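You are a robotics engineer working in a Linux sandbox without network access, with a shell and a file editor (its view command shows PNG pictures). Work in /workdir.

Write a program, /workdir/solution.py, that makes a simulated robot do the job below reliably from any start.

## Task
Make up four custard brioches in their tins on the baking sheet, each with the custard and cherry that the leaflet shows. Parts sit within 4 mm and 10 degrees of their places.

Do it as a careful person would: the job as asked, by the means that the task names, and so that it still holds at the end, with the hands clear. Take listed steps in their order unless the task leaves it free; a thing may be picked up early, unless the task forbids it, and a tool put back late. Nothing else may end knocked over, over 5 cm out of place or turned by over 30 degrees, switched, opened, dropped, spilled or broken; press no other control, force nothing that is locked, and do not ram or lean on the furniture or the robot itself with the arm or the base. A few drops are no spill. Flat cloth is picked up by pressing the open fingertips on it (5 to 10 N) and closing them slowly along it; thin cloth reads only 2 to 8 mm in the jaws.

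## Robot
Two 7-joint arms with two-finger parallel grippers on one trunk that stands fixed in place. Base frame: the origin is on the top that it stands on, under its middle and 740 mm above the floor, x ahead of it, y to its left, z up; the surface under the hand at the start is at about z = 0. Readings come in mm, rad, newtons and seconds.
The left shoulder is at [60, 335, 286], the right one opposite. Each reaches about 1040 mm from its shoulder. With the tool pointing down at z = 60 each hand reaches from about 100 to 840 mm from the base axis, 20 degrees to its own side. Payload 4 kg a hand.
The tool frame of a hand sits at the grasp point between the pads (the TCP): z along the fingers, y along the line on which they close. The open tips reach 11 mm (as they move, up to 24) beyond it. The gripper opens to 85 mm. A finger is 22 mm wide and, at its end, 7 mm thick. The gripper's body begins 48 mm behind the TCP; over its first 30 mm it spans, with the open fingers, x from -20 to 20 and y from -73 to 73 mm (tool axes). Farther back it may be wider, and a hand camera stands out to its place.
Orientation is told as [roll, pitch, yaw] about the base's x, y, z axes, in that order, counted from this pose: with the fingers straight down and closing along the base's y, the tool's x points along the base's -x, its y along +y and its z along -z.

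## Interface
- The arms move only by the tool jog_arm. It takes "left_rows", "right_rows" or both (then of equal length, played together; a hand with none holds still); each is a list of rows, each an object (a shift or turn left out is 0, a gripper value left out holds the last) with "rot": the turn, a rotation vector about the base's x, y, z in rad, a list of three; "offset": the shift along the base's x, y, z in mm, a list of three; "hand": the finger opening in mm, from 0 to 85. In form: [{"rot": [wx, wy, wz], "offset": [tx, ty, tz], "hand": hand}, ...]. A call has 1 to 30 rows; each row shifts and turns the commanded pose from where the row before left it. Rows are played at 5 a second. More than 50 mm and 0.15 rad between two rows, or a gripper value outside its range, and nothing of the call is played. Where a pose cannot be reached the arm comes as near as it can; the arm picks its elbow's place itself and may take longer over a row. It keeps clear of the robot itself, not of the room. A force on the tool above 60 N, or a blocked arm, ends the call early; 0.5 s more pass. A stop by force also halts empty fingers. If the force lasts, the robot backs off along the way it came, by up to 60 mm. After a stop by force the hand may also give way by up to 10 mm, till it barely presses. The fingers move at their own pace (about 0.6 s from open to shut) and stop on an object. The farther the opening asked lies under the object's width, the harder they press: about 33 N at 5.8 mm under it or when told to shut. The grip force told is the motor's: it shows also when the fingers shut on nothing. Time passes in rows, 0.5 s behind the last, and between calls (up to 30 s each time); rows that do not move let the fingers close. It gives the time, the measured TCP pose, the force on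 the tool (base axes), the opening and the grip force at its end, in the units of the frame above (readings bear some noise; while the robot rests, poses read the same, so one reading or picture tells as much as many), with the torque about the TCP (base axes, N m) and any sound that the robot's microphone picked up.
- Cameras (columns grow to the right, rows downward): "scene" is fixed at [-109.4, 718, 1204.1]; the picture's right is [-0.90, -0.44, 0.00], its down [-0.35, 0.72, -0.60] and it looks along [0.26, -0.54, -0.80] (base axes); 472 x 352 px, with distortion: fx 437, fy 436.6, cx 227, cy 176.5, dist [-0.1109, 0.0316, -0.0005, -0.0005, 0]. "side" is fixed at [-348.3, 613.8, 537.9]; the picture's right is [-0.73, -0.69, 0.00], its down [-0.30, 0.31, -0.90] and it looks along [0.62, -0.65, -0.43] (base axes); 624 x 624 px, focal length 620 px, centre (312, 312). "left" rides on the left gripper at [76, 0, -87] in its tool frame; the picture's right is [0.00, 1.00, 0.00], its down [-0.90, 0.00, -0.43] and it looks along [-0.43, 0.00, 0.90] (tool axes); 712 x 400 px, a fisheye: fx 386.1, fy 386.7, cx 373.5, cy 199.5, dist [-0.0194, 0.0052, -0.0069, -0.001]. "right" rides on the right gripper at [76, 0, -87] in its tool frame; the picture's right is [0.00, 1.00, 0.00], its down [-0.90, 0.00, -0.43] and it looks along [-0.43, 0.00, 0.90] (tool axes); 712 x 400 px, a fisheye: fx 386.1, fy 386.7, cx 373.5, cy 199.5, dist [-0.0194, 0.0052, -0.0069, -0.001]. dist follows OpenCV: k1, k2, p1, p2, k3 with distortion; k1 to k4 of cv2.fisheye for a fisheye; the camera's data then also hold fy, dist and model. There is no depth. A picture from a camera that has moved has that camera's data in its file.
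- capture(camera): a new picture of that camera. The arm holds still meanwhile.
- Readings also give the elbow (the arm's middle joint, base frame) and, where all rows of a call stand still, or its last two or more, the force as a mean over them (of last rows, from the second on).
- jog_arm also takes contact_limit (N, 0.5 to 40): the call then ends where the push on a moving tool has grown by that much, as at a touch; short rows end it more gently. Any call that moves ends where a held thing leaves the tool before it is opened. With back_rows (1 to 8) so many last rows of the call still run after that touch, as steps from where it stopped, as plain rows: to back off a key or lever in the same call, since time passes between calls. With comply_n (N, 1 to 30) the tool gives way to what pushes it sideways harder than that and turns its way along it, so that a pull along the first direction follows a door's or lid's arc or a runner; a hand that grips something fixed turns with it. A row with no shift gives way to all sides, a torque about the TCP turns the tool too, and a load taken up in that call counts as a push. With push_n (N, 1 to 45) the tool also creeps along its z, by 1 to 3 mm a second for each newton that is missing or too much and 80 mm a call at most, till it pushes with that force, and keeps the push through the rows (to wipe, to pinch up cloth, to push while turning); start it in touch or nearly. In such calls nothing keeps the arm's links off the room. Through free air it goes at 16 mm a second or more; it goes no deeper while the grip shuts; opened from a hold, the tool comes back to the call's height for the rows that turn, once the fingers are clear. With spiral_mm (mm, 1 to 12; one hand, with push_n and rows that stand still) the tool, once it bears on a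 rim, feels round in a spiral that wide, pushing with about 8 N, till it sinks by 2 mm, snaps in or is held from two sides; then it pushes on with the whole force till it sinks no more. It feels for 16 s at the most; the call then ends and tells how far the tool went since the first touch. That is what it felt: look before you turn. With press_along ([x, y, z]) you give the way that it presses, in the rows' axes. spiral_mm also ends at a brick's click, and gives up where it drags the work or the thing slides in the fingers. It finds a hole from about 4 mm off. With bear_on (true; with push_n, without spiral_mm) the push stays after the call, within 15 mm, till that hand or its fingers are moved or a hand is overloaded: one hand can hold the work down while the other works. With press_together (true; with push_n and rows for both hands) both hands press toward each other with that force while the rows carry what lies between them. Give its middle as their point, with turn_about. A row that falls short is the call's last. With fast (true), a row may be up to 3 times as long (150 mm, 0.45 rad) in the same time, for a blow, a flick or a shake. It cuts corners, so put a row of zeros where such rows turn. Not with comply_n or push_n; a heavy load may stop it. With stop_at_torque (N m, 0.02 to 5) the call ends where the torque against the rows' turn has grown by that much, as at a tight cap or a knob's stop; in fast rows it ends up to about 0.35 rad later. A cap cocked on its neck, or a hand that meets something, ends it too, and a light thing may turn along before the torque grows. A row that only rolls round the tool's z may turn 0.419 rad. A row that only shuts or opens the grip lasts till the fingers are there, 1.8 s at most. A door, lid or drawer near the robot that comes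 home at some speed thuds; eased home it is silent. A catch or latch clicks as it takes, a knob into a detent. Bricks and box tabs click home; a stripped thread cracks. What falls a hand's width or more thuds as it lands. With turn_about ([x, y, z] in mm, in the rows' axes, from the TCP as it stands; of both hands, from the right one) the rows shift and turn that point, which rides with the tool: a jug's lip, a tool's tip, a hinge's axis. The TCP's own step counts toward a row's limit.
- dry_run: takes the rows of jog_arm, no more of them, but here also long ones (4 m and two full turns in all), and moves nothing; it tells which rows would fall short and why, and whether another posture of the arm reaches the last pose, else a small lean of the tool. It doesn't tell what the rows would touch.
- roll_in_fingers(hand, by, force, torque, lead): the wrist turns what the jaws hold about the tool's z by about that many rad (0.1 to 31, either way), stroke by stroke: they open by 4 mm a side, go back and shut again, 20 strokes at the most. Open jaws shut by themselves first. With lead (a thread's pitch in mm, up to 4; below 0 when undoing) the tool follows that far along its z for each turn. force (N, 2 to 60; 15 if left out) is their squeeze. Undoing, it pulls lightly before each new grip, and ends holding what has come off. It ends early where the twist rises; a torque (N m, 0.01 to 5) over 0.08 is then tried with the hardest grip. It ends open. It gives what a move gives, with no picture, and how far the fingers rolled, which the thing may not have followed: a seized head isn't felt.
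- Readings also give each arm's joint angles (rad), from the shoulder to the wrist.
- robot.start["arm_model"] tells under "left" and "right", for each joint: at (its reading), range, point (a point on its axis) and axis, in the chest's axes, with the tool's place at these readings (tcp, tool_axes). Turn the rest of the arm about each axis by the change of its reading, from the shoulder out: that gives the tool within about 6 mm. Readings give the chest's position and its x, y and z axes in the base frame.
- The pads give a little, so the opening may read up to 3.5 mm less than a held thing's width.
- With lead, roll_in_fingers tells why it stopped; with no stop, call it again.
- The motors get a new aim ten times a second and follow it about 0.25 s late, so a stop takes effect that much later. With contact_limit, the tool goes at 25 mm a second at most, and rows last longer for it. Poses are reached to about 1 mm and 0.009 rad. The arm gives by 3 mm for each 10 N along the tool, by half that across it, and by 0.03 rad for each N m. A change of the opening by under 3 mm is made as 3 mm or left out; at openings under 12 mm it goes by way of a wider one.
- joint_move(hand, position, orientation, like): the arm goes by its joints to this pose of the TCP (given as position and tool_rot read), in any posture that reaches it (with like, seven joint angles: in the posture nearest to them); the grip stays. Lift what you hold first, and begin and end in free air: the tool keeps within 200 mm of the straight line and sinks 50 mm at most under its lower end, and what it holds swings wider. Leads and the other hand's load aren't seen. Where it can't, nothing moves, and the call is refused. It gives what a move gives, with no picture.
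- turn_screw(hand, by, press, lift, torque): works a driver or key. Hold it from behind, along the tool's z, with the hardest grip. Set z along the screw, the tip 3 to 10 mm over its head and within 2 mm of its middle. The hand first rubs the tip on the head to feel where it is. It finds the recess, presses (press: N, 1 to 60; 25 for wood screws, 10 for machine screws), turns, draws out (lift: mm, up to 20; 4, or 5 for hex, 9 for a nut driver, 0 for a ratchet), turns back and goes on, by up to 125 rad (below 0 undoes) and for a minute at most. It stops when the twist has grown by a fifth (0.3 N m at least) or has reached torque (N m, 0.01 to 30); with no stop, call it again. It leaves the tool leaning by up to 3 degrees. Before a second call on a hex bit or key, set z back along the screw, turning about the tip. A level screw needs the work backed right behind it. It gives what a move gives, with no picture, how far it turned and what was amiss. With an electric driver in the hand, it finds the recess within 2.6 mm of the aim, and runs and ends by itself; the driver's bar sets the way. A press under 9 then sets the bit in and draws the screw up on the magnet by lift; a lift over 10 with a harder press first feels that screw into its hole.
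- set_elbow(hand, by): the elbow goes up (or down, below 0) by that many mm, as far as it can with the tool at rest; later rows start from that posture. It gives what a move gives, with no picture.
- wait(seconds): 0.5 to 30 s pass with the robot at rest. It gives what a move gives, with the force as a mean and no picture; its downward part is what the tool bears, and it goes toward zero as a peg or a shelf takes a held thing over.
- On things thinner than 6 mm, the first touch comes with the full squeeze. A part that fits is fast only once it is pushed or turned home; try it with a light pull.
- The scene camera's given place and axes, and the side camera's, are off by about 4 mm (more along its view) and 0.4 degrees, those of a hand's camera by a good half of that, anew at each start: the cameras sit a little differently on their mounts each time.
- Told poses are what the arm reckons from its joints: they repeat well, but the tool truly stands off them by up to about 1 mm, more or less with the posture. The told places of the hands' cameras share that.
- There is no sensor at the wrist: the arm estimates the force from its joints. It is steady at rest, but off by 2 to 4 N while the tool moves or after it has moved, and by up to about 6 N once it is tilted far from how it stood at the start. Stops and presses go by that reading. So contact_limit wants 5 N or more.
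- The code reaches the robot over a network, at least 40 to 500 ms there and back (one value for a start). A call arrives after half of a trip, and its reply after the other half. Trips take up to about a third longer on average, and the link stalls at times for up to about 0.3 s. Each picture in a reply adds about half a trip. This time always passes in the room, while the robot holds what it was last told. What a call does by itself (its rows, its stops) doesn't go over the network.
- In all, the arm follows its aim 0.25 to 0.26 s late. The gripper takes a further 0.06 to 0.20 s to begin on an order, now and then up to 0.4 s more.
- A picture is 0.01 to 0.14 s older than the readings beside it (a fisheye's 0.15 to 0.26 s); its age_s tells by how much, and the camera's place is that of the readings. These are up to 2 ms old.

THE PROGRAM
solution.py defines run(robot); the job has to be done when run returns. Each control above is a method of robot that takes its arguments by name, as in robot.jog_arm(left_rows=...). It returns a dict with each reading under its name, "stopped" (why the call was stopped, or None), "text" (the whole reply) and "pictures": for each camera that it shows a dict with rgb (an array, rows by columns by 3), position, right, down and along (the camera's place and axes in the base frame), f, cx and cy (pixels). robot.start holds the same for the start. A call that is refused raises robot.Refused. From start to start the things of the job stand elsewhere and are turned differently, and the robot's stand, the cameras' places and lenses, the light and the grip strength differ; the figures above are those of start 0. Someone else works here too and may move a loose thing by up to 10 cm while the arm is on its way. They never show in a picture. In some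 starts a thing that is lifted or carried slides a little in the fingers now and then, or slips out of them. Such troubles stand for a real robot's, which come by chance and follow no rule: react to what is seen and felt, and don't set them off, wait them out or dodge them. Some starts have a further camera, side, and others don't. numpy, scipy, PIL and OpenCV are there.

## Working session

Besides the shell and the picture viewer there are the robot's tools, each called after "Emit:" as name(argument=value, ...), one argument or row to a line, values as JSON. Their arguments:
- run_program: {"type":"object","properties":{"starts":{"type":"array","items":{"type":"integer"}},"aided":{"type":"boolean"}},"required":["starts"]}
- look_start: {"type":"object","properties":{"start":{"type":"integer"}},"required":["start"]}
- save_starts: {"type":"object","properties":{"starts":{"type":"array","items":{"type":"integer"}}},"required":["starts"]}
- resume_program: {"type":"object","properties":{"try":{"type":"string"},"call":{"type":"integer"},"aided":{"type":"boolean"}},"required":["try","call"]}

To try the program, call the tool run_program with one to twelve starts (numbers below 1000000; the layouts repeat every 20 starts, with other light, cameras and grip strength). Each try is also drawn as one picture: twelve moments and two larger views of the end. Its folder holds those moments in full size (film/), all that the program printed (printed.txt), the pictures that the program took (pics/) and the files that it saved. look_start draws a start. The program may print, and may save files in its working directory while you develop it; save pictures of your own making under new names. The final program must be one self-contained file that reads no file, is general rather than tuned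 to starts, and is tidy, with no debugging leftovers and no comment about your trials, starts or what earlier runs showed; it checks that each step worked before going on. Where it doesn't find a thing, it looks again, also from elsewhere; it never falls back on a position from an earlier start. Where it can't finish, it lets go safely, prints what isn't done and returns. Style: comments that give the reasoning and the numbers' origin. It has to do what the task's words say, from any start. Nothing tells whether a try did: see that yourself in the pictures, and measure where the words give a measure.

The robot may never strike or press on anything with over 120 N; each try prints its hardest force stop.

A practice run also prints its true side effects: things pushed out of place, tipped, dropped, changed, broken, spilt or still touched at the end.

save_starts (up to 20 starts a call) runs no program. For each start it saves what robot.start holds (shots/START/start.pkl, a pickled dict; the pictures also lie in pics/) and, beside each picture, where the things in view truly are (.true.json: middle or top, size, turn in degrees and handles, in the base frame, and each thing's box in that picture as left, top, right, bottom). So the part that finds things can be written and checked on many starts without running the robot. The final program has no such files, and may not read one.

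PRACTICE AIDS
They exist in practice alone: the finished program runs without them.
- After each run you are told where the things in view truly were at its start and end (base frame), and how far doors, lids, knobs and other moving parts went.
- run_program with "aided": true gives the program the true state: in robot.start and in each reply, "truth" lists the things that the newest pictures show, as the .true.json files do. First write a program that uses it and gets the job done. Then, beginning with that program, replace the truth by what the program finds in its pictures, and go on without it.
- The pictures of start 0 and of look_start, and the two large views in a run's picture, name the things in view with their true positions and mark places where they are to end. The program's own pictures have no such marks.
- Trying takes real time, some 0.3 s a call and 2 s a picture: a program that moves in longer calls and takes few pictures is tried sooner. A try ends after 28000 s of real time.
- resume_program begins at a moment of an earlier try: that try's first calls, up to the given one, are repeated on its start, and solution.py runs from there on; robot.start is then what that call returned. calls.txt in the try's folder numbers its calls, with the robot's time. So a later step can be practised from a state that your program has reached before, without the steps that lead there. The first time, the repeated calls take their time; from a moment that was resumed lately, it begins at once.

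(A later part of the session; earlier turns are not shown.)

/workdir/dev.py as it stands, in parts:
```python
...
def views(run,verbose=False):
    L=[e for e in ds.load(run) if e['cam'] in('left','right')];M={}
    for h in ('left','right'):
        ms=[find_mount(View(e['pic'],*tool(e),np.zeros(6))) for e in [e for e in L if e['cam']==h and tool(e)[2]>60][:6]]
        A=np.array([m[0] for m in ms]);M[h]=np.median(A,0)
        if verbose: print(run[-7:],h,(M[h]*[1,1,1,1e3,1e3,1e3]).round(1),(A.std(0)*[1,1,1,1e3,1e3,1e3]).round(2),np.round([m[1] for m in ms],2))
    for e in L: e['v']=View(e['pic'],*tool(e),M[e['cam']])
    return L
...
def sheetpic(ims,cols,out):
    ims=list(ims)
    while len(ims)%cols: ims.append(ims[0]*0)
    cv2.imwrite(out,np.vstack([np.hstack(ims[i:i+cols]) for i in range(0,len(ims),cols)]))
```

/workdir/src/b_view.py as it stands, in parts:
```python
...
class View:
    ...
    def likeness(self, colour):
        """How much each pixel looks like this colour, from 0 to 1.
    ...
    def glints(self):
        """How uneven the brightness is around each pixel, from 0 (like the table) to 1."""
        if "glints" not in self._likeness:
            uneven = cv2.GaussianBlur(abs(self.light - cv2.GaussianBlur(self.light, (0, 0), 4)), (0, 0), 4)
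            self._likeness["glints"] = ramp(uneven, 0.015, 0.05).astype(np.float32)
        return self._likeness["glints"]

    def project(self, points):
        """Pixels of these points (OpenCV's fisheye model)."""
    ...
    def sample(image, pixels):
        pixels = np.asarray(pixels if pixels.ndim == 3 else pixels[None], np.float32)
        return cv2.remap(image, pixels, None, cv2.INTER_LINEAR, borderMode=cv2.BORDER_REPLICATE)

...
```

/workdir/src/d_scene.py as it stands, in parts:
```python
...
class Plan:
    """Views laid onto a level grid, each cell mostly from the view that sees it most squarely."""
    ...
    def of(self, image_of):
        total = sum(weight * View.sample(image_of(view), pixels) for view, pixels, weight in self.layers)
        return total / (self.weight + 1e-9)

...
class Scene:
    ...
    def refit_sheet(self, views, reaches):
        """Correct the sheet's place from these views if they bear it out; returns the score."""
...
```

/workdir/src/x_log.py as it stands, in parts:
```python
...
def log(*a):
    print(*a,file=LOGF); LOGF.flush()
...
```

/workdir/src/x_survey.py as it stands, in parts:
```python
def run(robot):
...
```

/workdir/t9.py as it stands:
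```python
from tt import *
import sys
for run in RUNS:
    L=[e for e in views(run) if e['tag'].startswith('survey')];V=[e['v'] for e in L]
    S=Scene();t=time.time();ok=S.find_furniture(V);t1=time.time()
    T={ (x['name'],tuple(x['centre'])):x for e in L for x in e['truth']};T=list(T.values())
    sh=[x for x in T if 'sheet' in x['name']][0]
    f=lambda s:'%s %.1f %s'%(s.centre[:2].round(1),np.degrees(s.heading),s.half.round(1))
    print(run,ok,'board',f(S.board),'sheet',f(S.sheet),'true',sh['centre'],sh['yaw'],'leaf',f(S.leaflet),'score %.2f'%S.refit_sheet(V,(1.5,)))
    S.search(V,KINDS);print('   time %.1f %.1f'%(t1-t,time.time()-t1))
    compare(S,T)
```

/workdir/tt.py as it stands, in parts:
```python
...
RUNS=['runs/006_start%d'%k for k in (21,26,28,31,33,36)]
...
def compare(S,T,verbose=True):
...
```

Emit:
run_program(
  starts=[100,101,102,103,104,105,107,109,114,115,117,118],
  aided=true,
)

```text
start 100: the program ran to its end; ended at 37 s after 21 calls; force stops 0; side effects: none; picture: runs/007_start100/film.png
truly, at the start (base frame, mm): ringed baking sheet middle [345.0, -100.0, 19.0], turned -90.0 degrees; silver fluted tin middle [165.0, 40.0, 19.0], turned -173.0 degrees; hollowed dough ball middle [185.0, 147.0, 32.0], turned 7.0 degrees; set vanilla custard middle [465.0, -245.0, 23.0], turned -80.0 degrees; red candied cherry middle [300.0, -280.0, 21.0], turned -90.0 degrees; silver fluted tin middle [270.0, 357.0, 25.0], turned -177.0 degrees; hollowed dough ball middle [476.0, 275.0, 32.0], turned -15.0 degrees; set vanilla custard middle [470.0, -344.0, 23.0], turned -46.0 degrees; red candied cherry middle [240.0, -345.0, 21.0], turned -90.0 degrees; black fluted tin middle [385.0, 245.0, 25.0], turned 153.0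 degrees; hollowed dough ball middle [461.0, -552.0, 32.0], turned 157.0 degrees; set chocolate custard middle [348.0, -417.0, 23.0], turned -135.0 degrees; green candied cherry middle [240.0, -280.0, 21.0], turned -90.0 degrees; black fluted tin middle [505.0, 180.0, 25.0], turned -53.0 degrees; hollowed dough ball middle [276.0, -401.0, 32.0], turned -122.0 degrees; set chocolate custard middle [368.0, -354.0, 23.0], turned 28.0 degrees
truly, at the end (base frame, mm): ringed baking sheet middle [345.0, -100.0, 19.0], turned -90.0 degrees; silver fluted tin middle [165.0, 40.0, 19.0], turned -173.0 degrees; hollowed dough ball middle [185.0, 147.0, 32.0], turned 7.0 degrees; set vanilla custard middle [465.0, -245.0, 23.0], turned -80.0 degrees; red candied cherry middle [300.0, -280.0, 21.0], turned -90.0 degrees; silver fluted tin middle [270.0, 357.0, 25.0], turned -177.0 degrees; hollowed dough ball middle [476.0, 275.0, 32.0], turned -15.0 degrees; set vanilla custard middle [470.0, -344.0, 23.0], turned -46.0 degrees; red candied cherry middle [240.0, -345.0, 21.0], turned -90.0 degrees; black fluted tin middle [385.0, 245.0, 25.0], turned 153.0 degrees; hollowed dough ball middle [461.0, -552.0, 32.0], turned 157.0 degrees; set chocolate custard middle [348.0, -417.0, 23.0], turned -135.0 degrees; green candied cherry middle [240.0, -280.0, 21.0], turned -90.0 degrees; black fluted tin middle [505.0, 180.0, 25.0], turned -53.0 degrees; hollowed dough ball middle [276.0, -401.0, 32.0], turned -122.0 degrees; set chocolate custard middle [368.0, -354.0, 23.0], turned 28.0 degrees
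37.1 [np.True_, np.True_]

start 101: the program ran to its end; ended at 29 s after 21 calls; force stops 0; side effects: none; picture: runs/007_start101/film.png
truly, at the start (base frame, mm): ringed baking sheet middle [331.0, -94.0, 19.0], turned -91.0 degrees; silver fluted tin middle [176.0, 214.0, 25.0], turned 11.0 degrees; hollowed dough ball middle [474.0, 155.0, 32.0], turned 97.0 degrees; set vanilla custard middle [488.0, -65.0, 23.0], turned -7.0 degrees; red candied cherry middle [283.0, -273.0, 21.0], turned -91.0 degrees; silver fluted tin middle [419.0, 353.0, 25.0], turned -58.0 degrees; hollowed dough ball middle [317.0, 307.0, 32.0], turned -109.0 degrees; set vanilla custard middle [235.0, -408.0, 23.0], turned -110.0 degrees; red candied cherry middle [222.0, -337.0, 21.0], turned -91.0 degrees; black fluted tin middle [201.0, 327.0, 25.0], turned -89.0 degrees; hollowed dough ball middle [484.0, -435.0, 32.0], turned 56.0 degrees; set chocolate custard middle [361.0, -341.0, 23.0], turned -114.0 degrees; green candied cherry middle [223.0, -272.0, 21.0], turned -91.0 degrees; black fluted tin middle [522.0, 236.0, 20.0], turned -38.0 degrees; hollowed dough ball middle [312.0, -472.0, 32.0], turned 37.0 degrees; set chocolate custard middle [287.0, -584.0, 13.0], turned -175.0 degrees
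truly, at the end (base frame, mm): ringed baking sheet middle [331.0, -94.0, 19.0], turned -91.0 degrees; silver fluted tin middle [176.0, 214.0, 25.0], turned 11.0 degrees; hollowed dough ball middle [474.0, 155.0, 32.0], turned 97.0 degrees; set vanilla custard middle [488.0, -65.0, 23.0], turned -7.0 degrees; red candied cherry middle [283.0, -273.0, 21.0], turned -91.0 degrees; silver fluted tin middle [419.0, 353.0, 25.0], turned -58.0 degrees; hollowed dough ball middle [317.0, 307.0, 32.0], turned -109.0 degrees; set vanilla custard middle [235.0, -408.0, 23.0], turned -110.0 degrees; red candied cherry middle [222.0, -337.0, 21.0], turned -91.0 degrees; black fluted tin middle [201.0, 327.0, 25.0], turned -89.0 degrees; hollowed dough ball middle [484.0, -435.0, 32.0], turned 56.0 degrees; set chocolate custard middle [361.0, -341.0, 23.0], turned -114.0 degrees; green candied cherry middle [223.0, -272.0, 21.0], turned -91.0 degrees; black fluted tin middle [522.0, 236.0, 20.0], turned -38.0 degrees; hollowed dough ball middle [312.0, -472.0, 32.0], turned 37.0 degrees; set chocolate custard middle [287.0, -584.0, 13.0], turned -175.0 degrees
29.1 [np.True_, np.True_]

start 102: the program ran to its end; ended at 31 s after 21 calls; force stops 0; side effects: none; picture: runs/007_start102/film.png
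truly, at the start (base frame, mm): ringed baking sheet middle [345.0, -100.0, 19.0], turned -90.0 degrees; silver fluted tin middle [249.0, 268.0, 25.0], turned -27.0 degrees; hollowed dough ball middle [366.0, 386.0, 22.0], turned 118.0 degrees; set vanilla custard middle [490.0, -73.0, 23.0], turned -18.0 degrees; red candied cherry middle [300.0, -280.0, 21.0], turned -90.0 degrees; silver fluted tin middle [167.0, -39.0, 19.0], turned 109.0 degrees; hollowed dough ball middle [498.0, 194.0, 32.0], turned -6.0 degrees; set vanilla custard middle [509.0, -375.0, 23.0], turned 72.0 degrees; red candied cherry middle [240.0, -345.0, 21.0], turned -90.0 degrees; black fluted tin middle [237.0, 85.0, 25.0], turned -62.0 degrees; hollowed dough ball middle [303.0, -547.0, 32.0], turned -107.0 degrees; set chocolate custard middle [372.0, -331.0, 23.0], turned -131.0 degrees; green candied cherry middle [240.0, -280.0, 21.0], turned -90.0 degrees; black fluted tin middle [397.0, 275.0, 25.0], turned 139.0 degrees; hollowed dough ball middle [220.0, -494.0, 32.0], turned -79.0 degrees; set chocolate custard middle [183.0, -305.0, 23.0], turned 46.0 degrees
truly, at the end (base frame, mm): ringed baking sheet middle [345.0, -100.0, 19.0], turned -90.0 degrees; silver fluted tin middle [249.0, 268.0, 25.0], turned -27.0 degrees; hollowed dough ball middle [366.0, 386.0, 22.0], turned 118.0 degrees; set vanilla custard middle [490.0, -73.0, 23.0], turned -18.0 degrees; red candied cherry middle [300.0, -280.0, 21.0], turned -90.0 degrees; silver fluted tin middle [167.0, -39.0, 19.0], turned 109.0 degrees; hollowed dough ball middle [498.0, 194.0, 32.0], turned -6.0 degrees; set vanilla custard middle [509.0, -375.0, 23.0], turned 72.0 degrees; red candied cherry middle [240.0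, -345.0, 21.0], turned -90.0 degrees; black fluted tin middle [237.0, 85.0, 25.0], turned -62.0 degrees; hollowed dough ball middle [303.0, -547.0, 32.0], turned -107.0 degrees; set chocolate custard middle [372.0, -331.0, 23.0], turned -131.0 degrees; green candied cherry middle [240.0, -280.0, 21.0], turned -90.0 degrees; black fluted tin middle [397.0, 275.0, 25.0], turned 139.0 degrees; hollowed dough ball middle [220.0, -494.0, 32.0], turned -79.0 degrees; set chocolate custard middle [183.0, -305.0, 23.0], turned 46.0 degrees
31.0 [np.True_, np.True_]

start 103: the program ran to its end; ended at 30 s after 19 calls; force stops 0; side effects: none; picture: runs/007_start103/film.png
truly, at the start (base frame, mm): ringed baking sheet middle [345.0, 100.0, 19.0], turned -90.0 degrees; silver fluted tin middle [167.0, 114.0, 19.0], turned -17.0 degrees; hollowed dough ball middle [324.0, 424.0, 32.0], turned 101.0 degrees; set vanilla custard middle [493.0, 51.0, 23.0], turned -129.0 degrees; red candied cherry middle [300.0, -80.0, 21.0], turned -90.0 degrees; silver fluted tin middle [297.0, 540.0, 25.0], turned 170.0 degrees; hollowed dough ball middle [207.0, 261.0, 32.0], turned 137.0 degrees; set vanilla custard middle [367.0, -193.0, 23.0], turned 2.0 degrees; red candied cherry middle [240.0, -145.0, 21.0], turned -90.0 degrees; black fluted tin middle [324.0, 257.0, 25.0], turned 96.0 degrees; hollowed dough ball middle [452.0, -310.0, 32.0], turned 25.0 degrees; set chocolate custard middle [249.0, -220.0, 23.0], turned 114.0 degrees; green candied cherry middle [240.0, -80.0, 21.0], turned -90.0 degrees; black fluted tin middle [460.0, 407.0, 25.0], turned -52.0 degrees; hollowed dough ball middle [465.0, -147.0, 32.0], turned -8.0 degrees; set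 chocolate custard middle [454.0, -211.0, 23.0], turned 105.0 degrees
truly, at the end (base frame, mm): ringed baking sheet middle [345.0, 100.0, 19.0], turned -90.0 degrees; silver fluted tin middle [167.0, 114.0, 19.0], turned -17.0 degrees; hollowed dough ball middle [324.0, 424.0, 32.0], turned 101.0 degrees; set vanilla custard middle [493.0, 51.0, 23.0], turned -129.0 degrees; red candied cherry middle [300.0, -80.0, 21.0], turned -90.0 degrees; silver fluted tin middle [297.0, 540.0, 25.0], turned 170.0 degrees; hollowed dough ball middle [207.0, 261.0, 32.0], turned 137.0 degrees; set vanilla custard middle [367.0, -193.0, 23.0], turned 2.0 degrees; red candied cherry middle [240.0, -145.0, 21.0], turned -90.0 degrees; black fluted tin middle [324.0, 257.0, 25.0], turned 96.0 degrees; hollowed dough ball middle [452.0, -310.0, 32.0], turned 25.0 degrees; set chocolate custard middle [249.0, -220.0, 23.0], turned 114.0 degrees; green candied cherry middle [240.0, -80.0, 21.0], turned -90.0 degrees; black fluted tin middle [460.0, 407.0, 25.0], turned -52.0 degrees; hollowed dough ball middle [465.0, -147.0, 32.0], turned -8.0 degrees; set chocolate custard middle [454.0, -211.0, 23.0], turned 105.0 degrees
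29.8 [np.True_, np.True_]

start 104: the program ran to its end; ended at 17 s after 19 calls; force stops 0; side effects: none; picture: runs/007_start104/film.png
truly, at the start (base frame, mm): ringed baking sheet middle [314.0, -69.0, 19.0], turned -89.0 degrees; silver fluted tin middle [337.0, 177.0, 25.0], turned -165.0 degrees; hollowed dough ball middle [199.0, 308.0, 32.0], turned 55.0 degrees; set vanilla custard middle [465.0, -53.0, 23.0], turned -153.0 degrees; red candied cherry middle [273.0, -250.0, 21.0], turned -89.0 degrees; silver fluted tin middle [484.0, 199.0, 20.0], turned 85.0 degrees; hollowed dough ball middle [275.0, 365.0, 32.0], turned -74.0 degrees; set vanilla custard middle [245.0, -368.0, 23.0], turned -24.0 degrees; red candied cherry middle [215.0, -316.0, 21.0], turned -89.0 degrees; black fluted tin middle [185.0, 201.0, 25.0], turned -108.0 degrees; hollowed dough ball middle [379.0, -370.0, 32.0], turned 89.0 degrees; set chocolate custard middle [288.0, -562.0, 13.0], turned -167.0 degrees; green candied cherry middle [213.0, -251.0, 21.0], turned -89.0 degrees; black fluted tin middle [450.0, 355.0, 25.0], turned 65.0 degrees; hollowed dough ball middle [470.0, -464.0, 32.0], turned 39.0 degrees; set chocolate custard middle [170.0, -262.0, 23.0], turned 125.0 degrees
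truly, at the end (base frame, mm): ringed baking sheet middle [314.0, -69.0, 19.0], turned -89.0 degrees; silver fluted tin middle [337.0, 177.0, 25.0], turned -165.0 degrees; hollowed dough ball middle [199.0, 308.0, 32.0], turned 55.0 degrees; set vanilla custard middle [465.0, -53.0, 23.0], turned -153.0 degrees; red candied cherry middle [273.0, -250.0, 21.0], turned -89.0 degrees; silver fluted tin middle [484.0, 199.0, 20.0], turned 85.0 degrees; hollowed dough ball middle [275.0, 365.0, 32.0], turned -74.0 degrees; set vanilla custard middle [245.0, -368.0, 23.0], turned -24.0 degrees; red candied cherry middle [215.0, -316.0, 21.0], turned -89.0 degrees; black fluted tin middle [185.0, 201.0, 25.0], turned -108.0 degrees; hollowed dough ball middle [379.0, -370.0, 32.0], turned 89.0 degrees; set chocolate custard middle [288.0, -562.0, 13.0], turned -167.0 degrees; green candied cherry middle [213.0, -251.0, 21.0], turned -89.0 degrees; black fluted tin middle [450.0, 355.0, 25.0], turned 65.0 degrees; hollowed dough ball middle [470.0, -464.0, 32.0], turned 39.0 degrees; set chocolate custard middle [170.0, -262.0, 23.0], turned 125.0 degrees
16.6 [np.True_, np.True_]

start 105: the program ran to its end; ended at 20 s after 19 calls; force stops 0; side effects: none; picture: runs/007_start105/film.png
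truly, at the start (base frame, mm): ringed baking sheet middle [329.0, -25.0, 19.0], turned -90.0 degrees; silver fluted tin middle [187.0, 175.0, 25.0], turned -164.0 degrees; hollowed dough ball middle [295.0, 412.0, 32.0], turned -174.0 degrees; set vanilla custard middle [450.0, -169.0, 23.0], turned -71.0 degrees; red candied cherry middle [285.0, -205.0, 21.0], turned -90.0 degrees; silver fluted tin middle [177.0, -22.0, 25.0], turned -178.0 degrees; hollowed dough ball middle [178.0, 335.0, 32.0], turned 122.0 degrees; set vanilla custard middle [241.0, -498.0, 11.0], turned 176.0 degrees; red candied cherry middle [225.0, -270.0, 21.0], turned -90.0 degrees; black fluted tin middle [228.0, 257.0, 25.0], turned -4.0 degrees; hollowed dough ball middle [403.0, -479.0, 32.0], turned 151.0 degrees; set chocolate custard middle [307.0, -431.0, 23.0], turned 5.0 degrees; green candied cherry middle [225.0, -205.0, 21.0], turned -90.0 degrees; black fluted tin middle [378.0, 317.0, 25.0], turned 71.0 degrees; hollowed dough ball middle [416.0, -338.0, 32.0], turned -150.0 degrees; set chocolate custard middle [454.0, -410.0, 23.0], turned 99.0 degrees
truly, at the end (base frame, mm): ringed baking sheet middle [329.0, -25.0, 19.0], turned -90.0 degrees; silver fluted tin middle [187.0, 175.0, 25.0], turned -164.0 degrees; hollowed dough ball middle [295.0, 412.0, 32.0], turned -174.0 degrees; set vanilla custard middle [450.0, -169.0, 23.0], turned -71.0 degrees; red candied cherry middle [285.0, -205.0, 21.0], turned -90.0 degrees; silver fluted tin middle [177.0, -22.0, 25.0], turned -178.0 degrees; hollowed dough ball middle [178.0, 335.0, 32.0], turned 122.0 degrees; set vanilla custard middle [241.0, -498.0, 11.0], turned 176.0 degrees; red candied cherry middle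 [225.0, -270.0, 21.0], turned -90.0 degrees; black fluted tin middle [228.0, 257.0, 25.0], turned -4.0 degrees; hollowed dough ball middle [403.0, -479.0, 32.0], turned 151.0 degrees; set chocolate custard middle [307.0, -431.0, 23.0], turned 5.0 degrees; green candied cherry middle [225.0, -205.0, 21.0], turned -90.0 degrees; black fluted tin middle [378.0, 317.0, 25.0], turned 71.0 degrees; hollowed dough ball middle [416.0, -338.0, 32.0], turned -150.0 degrees; set chocolate custard middle [454.0, -410.0, 23.0], turned 99.0 degrees
19.6 [np.True_, np.True_]

start 107: the program ran to its end; ended at 40 s after 21 calls; force stops 0; side effects: none; picture: runs/007_start107/film.png
truly, at the start (base frame, mm): ringed baking sheet middle [345.0, -200.0, 19.0], turned -90.0 degrees; silver fluted tin middle [234.0, 258.0, 25.0], turned 162.0 degrees; hollowed dough ball middle [243.0, -32.0, 32.0], turned -74.0 degrees; set vanilla custard middle [485.0, -400.0, 23.0], turned 176.0 degrees; red candied cherry middle [300.0, -380.0, 21.0], turned -90.0 degrees; silver fluted tin middle [470.0, 225.0, 25.0], turned -27.0 degrees; hollowed dough ball middle [509.0, 136.0, 32.0], turned 180.0 degrees; set vanilla custard middle [467.0, -611.0, 23.0], turned -170.0 degrees; red candied cherry middle [240.0, -445.0, 21.0], turned -90.0 degrees; black fluted tin middle [455.0, 42.0, 25.0], turned 93.0 degrees; hollowed dough ball middle [306.0, -536.0, 32.0], turned -19.0 degrees; set chocolate custard middle [343.0, -651.0, 23.0], turned -105.0 degrees; green candied cherry middle [240.0, -380.0, 21.0], turned -90.0 degrees; black fluted tin middle [168.0, -164.0, 19.0], turned -18.0 degrees; hollowed dough ball middle [363.0, -462.0, 32.0], turned 172.0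 degrees; set chocolate custard middle [165.0, -431.0, 11.0], turned -12.0 degrees
truly, at the end (base frame, mm): ringed baking sheet middle [345.0, -200.0, 19.0], turned -90.0 degrees; silver fluted tin middle [234.0, 258.0, 25.0], turned 162.0 degrees; hollowed dough ball middle [243.0, -32.0, 32.0], turned -74.0 degrees; set vanilla custard middle [485.0, -400.0, 23.0], turned 176.0 degrees; red candied cherry middle [300.0, -380.0, 21.0], turned -90.0 degrees; silver fluted tin middle [470.0, 225.0, 25.0], turned -27.0 degrees; hollowed dough ball middle [509.0, 136.0, 32.0], turned 180.0 degrees; set vanilla custard middle [467.0, -611.0, 23.0], turned -170.0 degrees; red candied cherry middle [240.0, -445.0, 21.0], turned -90.0 degrees; black fluted tin middle [455.0, 42.0, 25.0], turned 93.0 degrees; hollowed dough ball middle [306.0, -536.0, 32.0], turned -19.0 degrees; set chocolate custard middle [343.0, -651.0, 23.0], turned -105.0 degrees; green candied cherry middle [240.0, -380.0, 21.0], turned -90.0 degrees; black fluted tin middle [168.0, -164.0, 19.0], turned -18.0 degrees; hollowed dough ball middle [363.0, -462.0, 32.0], turned 172.0 degrees; set chocolate custard middle [165.0, -431.0, 11.0], turned -12.0 degrees
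40.0 [np.True_, np.True_]

start 109: the program ran to its end; ended at 18 s after 19 calls; force stops 0; side effects: none; picture: runs/007_start109/film.png
truly, at the start (base frame, mm): ringed baking sheet middle [345.0, -50.0, 19.0], turned -90.0 degrees; silver fluted tin middle [189.0, 278.0, 25.0], turned 94.0 degrees; hollowed dough ball middle [323.0, 139.0, 32.0], turned -56.0 degrees; set vanilla custard middle [445.0, -230.0, 23.0], turned -90.0 degrees; red candied cherry middle [300.0, -230.0, 21.0], turned -90.0 degrees; silver fluted tin middle [281.0, 424.0, 19.0], turned -97.0 degrees; hollowed dough ball middle [298.0, 249.0, 32.0], turned 18.0 degrees; set vanilla custard middle [373.0, -469.0, 23.0], turned -33.0 degrees; red candied cherry middle [240.0, -295.0, 21.0], turned -90.0 degrees; black fluted tin middle [287.0, 331.0, 25.0], turned -92.0 degrees; hollowed dough ball middle [220.0, -391.0, 32.0], turned 0.0 degrees; set chocolate custard middle [410.0, -523.0, 11.0], turned -6.0 degrees; green candied cherry middle [240.0, -230.0, 21.0], turned -90.0 degrees; black fluted tin middle [163.0, 102.0, 18.0], turned -166.0 degrees; hollowed dough ball middle [186.0, -216.0, 32.0], turned 108.0 degrees; set chocolate custard middle [428.0, -323.0, 23.0], turned 2.0 degrees
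truly, at the end (base frame, mm): ringed baking sheet middle [345.0, -50.0, 19.0], turned -90.0 degrees; silver fluted tin middle [189.0, 278.0, 25.0], turned 94.0 degrees; hollowed dough ball middle [323.0, 139.0, 32.0], turned -56.0 degrees; set vanilla custard middle [445.0, -230.0, 23.0], turned -90.0 degrees; red candied cherry middle [300.0, -230.0, 21.0], turned -90.0 degrees; silver fluted tin middle [281.0, 424.0, 19.0], turned -97.0 degrees; hollowed dough ball middle [298.0, 249.0, 32.0], turned 18.0 degrees; set vanilla custard middle [373.0, -469.0, 23.0], turned -33.0 degrees; red candied cherry middle [240.0, -295.0, 21.0], turned -90.0 degrees; black fluted tin middle [287.0, 331.0, 25.0], turned -92.0 degrees; hollowed dough ball middle [220.0, -391.0, 32.0], turned 0.0 degrees; set chocolate custard middle [410.0, -523.0, 11.0], turned -6.0 degrees; green candied cherry middle [240.0, -230.0, 21.0], turned -90.0 degrees; black fluted tin middle [163.0, 102.0, 18.0], turned -166.0 degrees; hollowed dough ball middle [186.0, -216.0, 32.0], turned 108.0 degrees; set chocolate custard middle [428.0, -323.0, 23.0], turned 2.0 degrees
17.8 [np.True_, np.True_]

start 114: the program ran to its end; ended at 20 s after 19 calls; force stops 0; side effects: none; picture: runs/007_start114/film.png
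truly, at the start (base frame, mm): ringed baking sheet middle [345.0, 0.0, 19.0], turned -90.0 degrees; silver fluted tin middle [197.0, 356.0, 25.0], turned 59.0 degrees; hollowed dough ball middle [411.0, 441.0, 32.0], turned 76.0 degrees; set vanilla custard middle [491.0, 4.0, 23.0], turned 133.0 degrees; red candied cherry middle [300.0, -180.0, 21.0], turned -90.0 degrees; silver fluted tin middle [217.0, 448.0, 25.0], turned -154.0 degrees; hollowed dough ball middle [186.0, 216.0, 32.0], turned 101.0 degrees; set vanilla custard middle [427.0, -141.0, 23.0], turned -149.0 degrees; red candied cherry middle [240.0, -245.0, 21.0], turned -90.0 degrees; black fluted tin middle [270.0, 246.0, 25.0], turned -45.0 degrees; hollowed dough ball middle [333.0, -338.0, 32.0], turned -131.0 degrees; set chocolate custard middle [239.0, -458.0, 23.0], turned 17.0 degrees; green candied cherry middle [240.0, -180.0, 21.0], turned -90.0 degrees; black fluted tin middle [449.0, 237.0, 25.0], turned -113.0 degrees; hollowed dough ball middle [158.0, -227.0, 22.0], turned 36.0 degrees; set chocolate custard middle [149.0, 24.0, 13.0], turned -90.0 degrees
truly, at the end (base frame, mm): ringed baking sheet middle [345.0, 0.0, 19.0], turned -90.0 degrees; silver fluted tin middle [197.0, 356.0, 25.0], turned 59.0 degrees; hollowed dough ball middle [411.0, 441.0, 32.0], turned 76.0 degrees; set vanilla custard middle [491.0, 4.0, 23.0], turned 133.0 degrees; red candied cherry middle [300.0, -180.0, 21.0], turned -90.0 degrees; silver fluted tin middle [217.0, 448.0, 25.0], turned -154.0 degrees; hollowed dough ball middle [186.0, 216.0, 32.0], turned 101.0 degrees; set vanilla custard middle [427.0, -141.0, 23.0], turned -149.0 degrees; red candied cherry middle [240.0, -245.0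, 21.0], turned -90.0 degrees; black fluted tin middle [270.0, 246.0, 25.0], turned -45.0 degrees; hollowed dough ball middle [333.0, -338.0, 32.0], turned -131.0 degrees; set chocolate custard middle [239.0, -458.0, 23.0], turned 17.0 degrees; green candied cherry middle [240.0, -180.0, 21.0], turned -90.0 degrees; black fluted tin middle [449.0, 237.0, 25.0], turned -113.0 degrees; hollowed dough ball middle [158.0, -227.0, 22.0], turned 36.0 degrees; set chocolate custard middle [149.0, 24.0, 13.0], turned -90.0 degrees
19.7 [np.True_, np.True_]

start 115: the program ran to its end; ended at 17 s after 19 calls; force stops 0; side effects: none; picture: runs/007_start115/film.png
truly, at the start (base frame, mm): ringed baking sheet middle [339.0, 3.0, 19.0], turned -91.0 degrees; silver fluted tin middle [393.0, 478.0, 19.0], turned 118.0 degrees; hollowed dough ball middle [218.0, 214.0, 32.0], turned 76.0 degrees; set vanilla custard middle [463.0, 144.0, 23.0], turned -51.0 degrees; red candied cherry middle [292.0, -176.0, 21.0], turned -91.0 degrees; silver fluted tin middle [314.0, 262.0, 25.0], turned 164.0 degrees; hollowed dough ball middle [528.0, 311.0, 21.0], turned -99.0 degrees; set vanilla custard middle [295.0, -367.0, 23.0], turned 15.0 degrees; red candied cherry middle [231.0, -240.0, 21.0], turned -91.0 degrees; black fluted tin middle [190.0, 335.0, 25.0], turned -131.0 degrees; hollowed dough ball middle [259.0, -486.0, 22.0], turned 55.0 degrees; set chocolate custard middle [361.0, -155.0, 23.0], turned -157.0 degrees; green candied cherry middle [232.0, -175.0, 21.0], turned -91.0 degrees; black fluted tin middle [425.0, 337.0, 25.0], turned 53.0 degrees; hollowed dough ball middle [390.0, -452.0, 32.0], turned -174.0 degrees; set chocolate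 custard middle [406.0, -387.0, 23.0], turned -113.0 degrees
truly, at the end (base frame, mm): ringed baking sheet middle [339.0, 3.0, 19.0], turned -91.0 degrees; silver fluted tin middle [393.0, 478.0, 19.0], turned 118.0 degrees; hollowed dough ball middle [218.0, 214.0, 32.0], turned 76.0 degrees; set vanilla custard middle [463.0, 144.0, 23.0], turned -51.0 degrees; red candied cherry middle [292.0, -176.0, 21.0], turned -91.0 degrees; silver fluted tin middle [314.0, 262.0, 25.0], turned 164.0 degrees; hollowed dough ball middle [528.0, 311.0, 21.0], turned -99.0 degrees; set vanilla custard middle [295.0, -367.0, 23.0], turned 15.0 degrees; red candied cherry middle [231.0, -240.0, 21.0], turned -91.0 degrees; black fluted tin middle [190.0, 335.0, 25.0], turned -131.0 degrees; hollowed dough ball middle [259.0, -486.0, 22.0], turned 55.0 degrees; set chocolate custard middle [361.0, -155.0, 23.0], turned -157.0 degrees; green candied cherry middle [232.0, -175.0, 21.0], turned -91.0 degrees; black fluted tin middle [425.0, 337.0, 25.0], turned 53.0 degrees; hollowed dough ball middle [390.0, -452.0, 32.0], turned -174.0 degrees; set chocolate custard middle [406.0, -387.0, 23.0], turned -113.0 degrees
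16.6 [np.True_, np.True_]

start 117: the program ran to its end; ended at 39 s after 21 calls; force stops 0; side effects: none; picture: runs/007_start117/film.png
truly, at the start (base frame, mm): ringed baking sheet middle [335.0, -140.0, 19.0], turned -89.0 degrees; silver fluted tin middle [314.0, 47.0, 25.0], turned 104.0 degrees; hollowed dough ball middle [332.0, 270.0, 32.0], turned 81.0 degrees; set vanilla custard middle [468.0, -340.0, 23.0], turned 105.0 degrees; red candied cherry middle [293.0, -320.0, 21.0], turned -89.0 degrees; silver fluted tin middle [338.0, 142.0, 25.0], turned 79.0 degrees; hollowed dough ball middle [183.0, 8.0, 32.0], turned -97.0 degrees; set vanilla custard middle [460.0, -536.0, 23.0], turned -46.0 degrees; red candied cherry middle [235.0, -387.0, 21.0], turned -89.0 degrees; black fluted tin middle [219.0, 231.0, 25.0], turned 122.0 degrees; hollowed dough ball middle [322.0, -483.0, 32.0], turned 40.0 degrees; set chocolate custard middle [217.0, -425.0, 23.0], turned -96.0 degrees; green candied cherry middle [233.0, -322.0, 21.0], turned -89.0 degrees; black fluted tin middle [515.0, 193.0, 20.0], turned 149.0 degrees; hollowed dough ball middle [226.0, -505.0, 32.0], turned -29.0 degrees; set chocolate custard middle [298.0, -579.0, 23.0], turned 108.0 degrees
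truly, at the end (base frame, mm): ringed baking sheet middle [335.0, -140.0, 19.0], turned -89.0 degrees; silver fluted tin middle [314.0, 47.0, 25.0], turned 104.0 degrees; hollowed dough ball middle [332.0, 270.0, 32.0], turned 81.0 degrees; set vanilla custard middle [468.0, -340.0, 23.0], turned 105.0 degrees; red candied cherry middle [293.0, -320.0, 21.0], turned -89.0 degrees; silver fluted tin middle [338.0, 142.0, 25.0], turned 79.0 degrees; hollowed dough ball middle [183.0, 8.0, 32.0], turned -97.0 degrees; set vanilla custard middle [460.0, -536.0, 23.0], turned -46.0 degrees; red candied cherry middle [235.0, -387.0, 21.0], turned -89.0 degrees; black fluted tin middle [219.0, 231.0, 25.0], turned 122.0 degrees; hollowed dough ball middle [322.0, -483.0, 32.0], turned 40.0 degrees; set chocolate custard middle [217.0, -425.0, 23.0], turned -96.0 degrees; green candied cherry middle [233.0, -322.0, 21.0], turned -89.0 degrees; black fluted tin middle [515.0, 193.0, 20.0], turned 149.0 degrees; hollowed dough ball middle [226.0, -505.0, 32.0], turned -29.0 degrees; set chocolate custard middle [298.0, -579.0, 23.0], turned 108.0 degrees
39.2 [np.True_, np.True_]

start 118: the program ran to its end; ended at 18 s after 19 calls; force stops 0; side effects: none; picture: runs/007_start118/film.png
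truly, at the start (base frame, mm): ringed baking sheet middle [295.0, 50.0, 19.0], turned -90.0 degrees; silver fluted tin middle [163.0, 393.0, 25.0], turned 1.0 degrees; hollowed dough ball middle [274.0, 332.0, 32.0], turned -66.0 degrees; set vanilla custard middle [450.0, -31.0, 23.0], turned 165.0 degrees; red candied cherry middle [250.0, -130.0, 21.0], turned -90.0 degrees; silver fluted tin middle [480.0, 369.0, 21.0], turned -89.0 degrees; hollowed dough ball middle [244.0, 412.0, 32.0], turned -52.0 degrees; set vanilla custard middle [116.0, -15.0, 11.0], turned 29.0 degrees; red candied cherry middle [190.0, -195.0, 21.0], turned -90.0 degrees; black fluted tin middle [370.0, 222.0, 25.0], turned -105.0 degrees; hollowed dough ball middle [443.0, -304.0, 32.0], turned -89.0 degrees; set chocolate custard middle [116.0, -198.0, 11.0], turned -176.0 degrees; green candied cherry middle [190.0, -130.0, 21.0], turned -90.0 degrees; black fluted tin middle [441.0, 459.0, 25.0], turned 49.0 degrees; hollowed dough ball middle [234.0, -288.0, 32.0], turned -177.0 degrees; set chocolate custard middle [351.0, -441.0, 13.0], turned -2.0 degrees
truly, at the end (base frame, mm): ringed baking sheet middle [295.0, 50.0, 19.0], turned -90.0 degrees; silver fluted tin middle [163.0, 393.0, 25.0], turned 1.0 degrees; hollowed dough ball middle [274.0, 332.0, 32.0], turned -66.0 degrees; set vanilla custard middle [450.0, -31.0, 23.0], turned 165.0 degrees; red candied cherry middle [250.0, -130.0, 21.0], turned -90.0 degrees; silver fluted tin middle [480.0, 369.0, 21.0], turned -89.0 degrees; hollowed dough ball middle [244.0, 412.0, 32.0], turned -52.0 degrees; set vanilla custard middle [116.0, -15.0, 11.0], turned 29.0 degrees; red candied cherry middle [190.0, -195.0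, 21.0], turned -90.0 degrees; black fluted tin middle [370.0, 222.0, 25.0], turned -105.0 degrees; hollowed dough ball middle [443.0, -304.0, 32.0], turned -89.0 degrees; set chocolate custard middle [116.0, -198.0, 11.0], turned -176.0 degrees; green candied cherry middle [190.0, -130.0, 21.0], turned -90.0 degrees; black fluted tin middle [441.0, 459.0, 25.0], turned 49.0 degrees; hollowed dough ball middle [234.0, -288.0, 32.0], turned -177.0 degrees; set chocolate custard middle [351.0, -441.0, 13.0], turned -2.0 degrees
17.5 [np.True_, np.True_]
```

```bash
cd /workdir
cat runs/007_start100/log.txt | cut -c1-170; grep -h "^start\|^reset\|#" runs/007_start*/log.txt | grep -v True | cut -c1-150
python3 - <<'E'
s=open('/workdir/t9.py').read()
s=s.replace("for run in RUNS:","for run in (sorted(glob.glob('runs/007_start*'))+RUNS)[int(sys.argv[1])::2]:")
s=s.replace("""    print(run,ok,'board',f(S.board),'sheet',f(S.sheet),'true',sh['centre'],sh['yaw'],'leaf',f(S.leaflet),'score %.2f'%S.refit_sheet(V,(1.5,)))""","""    print(run[-3:],ok,'board',(S.board.centre-sh['centre'])[:2].round(1),S.board.half.round(),'sheet',(S.sheet.centre-sh['centre'])[:2].round(1),'leaf',f(S.leaflet),'%.2f'%S.refit_sheet(V,(1.5,)))""")
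s=s.replace(";print('   time %.1f %.1f'%(t1-t,time.time()-t1))","").replace("compare(S,T)","compare(S,T,len(sys.argv)>2)")
open('/workdir/t9.py','w').write(s)
E
export OMP_NUM_THREADS=1; python3 t9.py 0 > o0 & python3 t9.py 1 > o1; wait; cat o0 o1
```

```text
start left [0.26, 0.43, -0.47, 1.4, 0.19, 1.35, 2.41] True
start right [0.66, 0.35, 1.08, 1.67, -0.32, 1.31, -2.67] False
reset right [340.0, -570.3, 200.1, -0.5, 0.01] [-1.6, 0.82, -1.54, 1.88, 0.85, 1.34, 2.45] 17.1
left [442.0, 50.0, 227.0, 0.0, 0.25] [0.1, -0.3, -0.2, 0.0, 0.0] [0.29, 0.66, -0.48, 1.29, 0.13, 1.45, 2.41]
right [442.0, -580.0, 227.0, 0.0, 0.25] [0.1, 0.9, -0.1, 0.01, -0.01] [-1.1, 0.97, -1.39, 1.34, 0.91, 1.79, 2.96]
left [442.0, 260.0, 227.0, 0.0, 0.25] [0.1, 0.7, -0.3, 0.0, 0.0] [-0.16, 0.49, -0.47, 1.57, 0.15, 1.37, 2.81]
right [442.0, -370.0, 227.0, 0.0, 0.25] [0.1, -0.3, 0.0, -0.0, 0.0] [-0.8, 0.88, -1.42, 1.57, 0.72, 1.65, 2.47]
left [442.0, 470.0, 227.0, 0.0, 0.25] [-0.3, 0.3, 0.2, 0.0, 0.0] [-0.78, 0.61, -0.79, 1.51, 0.43, 1.46, 3.06]
right [442.0, -160.0, 227.0, 0.0, 0.25] [-0.5, 0.4, -0.3, -0.0, 0.0] [-0.29, 0.88, -1.32, 1.46, 0.63, 1.58, 2.12]
left [271.0, 470.0, 219.0, 0.0, 0.44] [0.3, -0.8, 0.3, -0.0, -0.0] [-1.24, 0.68, -1.35, 1.9, 0.57, 1.59, 2.8]
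right [271.0, -160.0, 219.0, 0.0, 0.44] [0.3, -0.9, 0.7, 0.0, -0.0] [-0.39, 0.79, -1.44, 1.87, 0.4, 1.42, 1.94]
left [271.0, 260.0, 219.0, 0.0, 0.44] [-0.6, 0.3, -0.1, 0.0, 0.0] [-0.69, 0.61, -1.31, 1.96, 0.31, 1.4, 2.34]
right [271.0, -370.0, 219.0, 0.0, 0.44] [-0.2, 0.1, -0.3, -0.0, 0.0] [-1.04, 0.86, -1.61, 1.97, 0.55, 1.64, 2.31]
left [271.0, 50.0, 219.0, 0.0, 0.44] [-0.2, -0.3, -0.2, -0.01, 0.0] [0.01, 0.73, -1.15, 1.67, 0.27, 1.36, 1.95]
right [271.0, -580.0, 219.0, 0.0, 0.44] [-0.3, 0.1, 0.6, -0.0, 0.0] [-1.4, 1.03, -1.61, 1.73, 0.88, 1.95, 2.78]
left [340.0, 570.0, 200.0, 0.5, 0.0] [1.0, 1.0, -0.4, 0.0, 0.0] [-1.54, 0.58, -1.24, 1.88, 0.61, 1.13, 2.72]
right [340.0, -570.0, 200.0, -0.5, 0.0] [1.3, 0.3, 0.5, -0.0, 0.0] [-1.58, 0.98, -1.7, 1.88, 0.96, 1.5, 2.32]
start right [0.66, 0.35, 1.08, 1.67, -0.32, 1.31, -2.67] False
reset right [340.0, -570.3, 200.1, -0.5, 0.01] [-1.6, 0.82, -1.54, 1.88, 0.85, 1.34, 2.45] 17.1
start right [2.08, -0.77, 1.38, 1.82, 0.75, 1.53, 2.32] False
reset right [339.9, -569.6, 199.9, -0.5, 0.0] [-1.6, 0.8, -1.52, 1.89, 0.83, 1.31, 2.48] 11.2
start right [1.95, -0.56, 1.15, 1.76, 0.5, 1.62, 2.31] False
reset right [340.2, -570.0, 199.8, -0.5, 0.0] [-1.6, 0.77, -1.49, 1.89, 0.81, 1.3, 2.5] 11.3
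start right [0.07, 0.36, 0.8, 1.39, -0.26, 1.5, -2.42] False
reset right [340.1, -569.5, 199.7, -0.51, 0.0] [-1.6, 0.77, -1.49, 1.89, 0.81, 1.29, 2.49] 17.3
start right [-0.18, 0.1, 0.45, 1.62, -0.04, 1.43, -2.5] False
reset right [339.8, -570.3, 200.1, -0.5, 0.0] [-1.6, 0.81, -1.54, 1.89, 0.84, 1.33, 2.46] 17.6
100 True board [   1.2 -156.2] [165. 305.] sheet [ 0.6 11.3] leaf [ 526.2 -256.2] 0.0 [  0. 305.] 0.43
   MISSING silver tin [165.  40.  19.] 26
   MISSING dough ball [185. 147.  32.] 0
   MISSING silver tin [270.  357.   24.5] 0
   MISSING dough ball [476. 275.  32.] 0
   MISSING black tin [385.  245.   24.5] 0
   MISSING black tin [505.  180.   24.5] 0
   EXTRA silver tin [177. 159.  13.] tilt 179 score 0.40
   EXTRA silver tin [298. -56.  29.] tilt 0 score 0.43
102 True board [ 0.  -1.2] [164. 460.] sheet [0.4 0.1] leaf [531.2 -95. ] 0.0 [  0.  208.8] 0.77
   MISSING silver tin [167. -39.  19.] 28
   EXTRA silver tin [ 520. -185.   21.] tilt 64 score 0.43
104 True board [ 0.2 -1.3] [164. 461.] sheet [-0.1 -0.3] leaf [527.  -97.7] 2.3 [  0.  208.9] 0.75
   MISSING silver tin [484. 199.  20.] 33
   EXTRA silver tin [527.  17.  21.] tilt 65 score 0.41
107 True board [-0.9 -1.3] [164. 460.] sheet [-0.5 -0.2] leaf [ 528.8 -220. ] 0.0 [  0.  208.8] 0.78
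114 True board [ 0.  -1.2] [164. 460.] sheet [-0.1  0.7] leaf [538.8  46.2] 0.0 [  0. 210.] 0.76
   MISSING silver tin [197.  356.   24.5] 0
   EXTRA silver tin [516. -83.  33.] tilt 64 score 0.54
117 True board [ 0.2 -0.8] [165. 459.] sheet [0.1 0.9] leaf [ 534.4 -140.3] 1.2 [  0.  208.7] 0.68
   MISSING black tin [515. 193.  20.] 65
t21 True board [-1.1 -0.2] [164. 461.] sheet [-0.9  1.5] leaf [533.7 -33.3] -1.5 [  0.  209.8] 0.68
t28 True board [-0.5  1. ] [164. 461.] sheet [0.8 0.3] leaf [ 526.2 -152.5] 0.0 [  0.  208.8] 0.76
t33 True board [ 0.  -2.5] [164. 461.] sheet [ 0.5 -1.4] leaf [538.8 -72.5] 0.0 [  0.  208.8] 0.77
101 True board [-0.5 -0.5] [164. 460.] sheet [-0.4  0.8] leaf [533.7 -39.1] -1.1 [  0.  208.2] 0.76
103 True board [-1.2 -2.5] [165. 461.] sheet [-0.5 -0.5] leaf [531.2 103.1] 0.0 [  0.  209.4] 0.86
   MISSING silver tin [167. 114.  19.] 29
   EXTRA silver tin [519. -10.  21.] tilt 64 score 0.48
105 True board [-0.6 -0.4] [164. 461.] sheet [-1.4  0.9] leaf [531.2 -46.2] 0.0 [  0. 205.] 0.78
109 True board [ 0.  -1.2] [164. 462.] sheet [-1.4  0.4] leaf [537.6 -42.6] 0.5 [  0.  206.1] 0.60
   BAD silver tin         [281. 424.  19.] err [4.9 1.5 5.5] tilt 179/27 az -93 score 0.45
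115 True board [-0.1 -0.4] [164. 460.] sheet [ 1.  -0.5] leaf [530.9  -3.7] -0.1 [  0. 210.] 0.70
   MISSING silver tin [393. 478.  19.] 26
   EXTRA silver tin [516.   3.  21.] tilt 64 score 0.53
118 True board [ 0.  -1.2] [164. 460.] sheet [ 0.3 -0.7] leaf [483.8  12.5] 0.0 [  0.  208.8] 0.67
t26 True board [-1.2  0. ] [165. 459.] sheet [-0.5  0.6] leaf [ 531.2 -173.8] 0.0 [  0. 205.] 0.72
t31 True board [-0.6 -1.4] [164. 460.] sheet [-0.1  0.5] leaf [ 533.8 -158.8] 0.0 [  0. 205.] 0.79
   MISSING silver tin [364. 324.  19.] 27
   EXTRA silver tin [ 513. -290.   33.] tilt 63 score 0.58
t36 True board [-1.1 -0.8] [164. 461.] sheet [-0.9  1.2] leaf [529.9  59. ] -0.9 [  0.  209.9] 0.75
```

```bash
cd /workdir && cat > t10.py <<'E'
from tt import *
ims=[]
for k in (100,102,114,117):
    L=views('runs/007_start%d'%k);V=[e['v'] for e in L]
    P=Plan(V,25.)
    rgb=np.stack([P.of(lambda v:v.rgb[...,c].copy()) for c in (2,1,0)],-1)
    b=np.stack([P.of(lambda v:v.likeness('silver')*v.glints()),P.of(lambda v:v.likeness('black')),P.of(lambda v:v.likeness('wood'))],-1)*255
    ims+=[np.clip(i,0,255).astype(np.uint8)[::-1,::-1][:,:680] for i in (rgb*1.3,b)]
    if k==100:
        for v in V:
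            lg=np.log(v.rgb+6);a=lg[...,0]-lg[...,1];b=lg[...,1]-lg[...,2]
            u=v.project(np.array([[330+dx,v.eye[1]*.7+dy,12] for dx in range(-100,100,10) for dy in range(-60,60,10)]));print(v.eye.round(),np.median(v.sample(a,u)).round(2),np.median(v.sample(b,u)).round(2),np.median(v.sample(v.hue,u)).round())
H=min(i.shape[0] for i in ims);W=min(i.shape[1] for i in ims)
sheetpic([i[:H,:W] for i in ims],2,'m0.png')
E
python3 t10.py
```

```text
[391.  52. 328.] 0.11 0.1 42.0
[ 388. -580.  334.] 0.25 0.2 45.0
[391. 262. 328.] 0.12 0.11 43.0
[ 389. -370.  335.] 0.26 0.18 42.0
[391. 472. 328.] 0.1 0.1 44.0
[ 389. -160.  334.] -0.03 -0.11 -108.0
[240. 471. 328.] -0.12 -0.11 -131.0
[ 240. -161.  335.] -0.01 -0.09 -87.0
[240. 263. 328.] 0.13 0.13 46.0
[ 240. -370.  334.] 0.26 0.21 45.0
[240.  52. 328.] 0.13 0.14 45.0
[ 240. -579.  335.] 0.17 0.15 47.0
```

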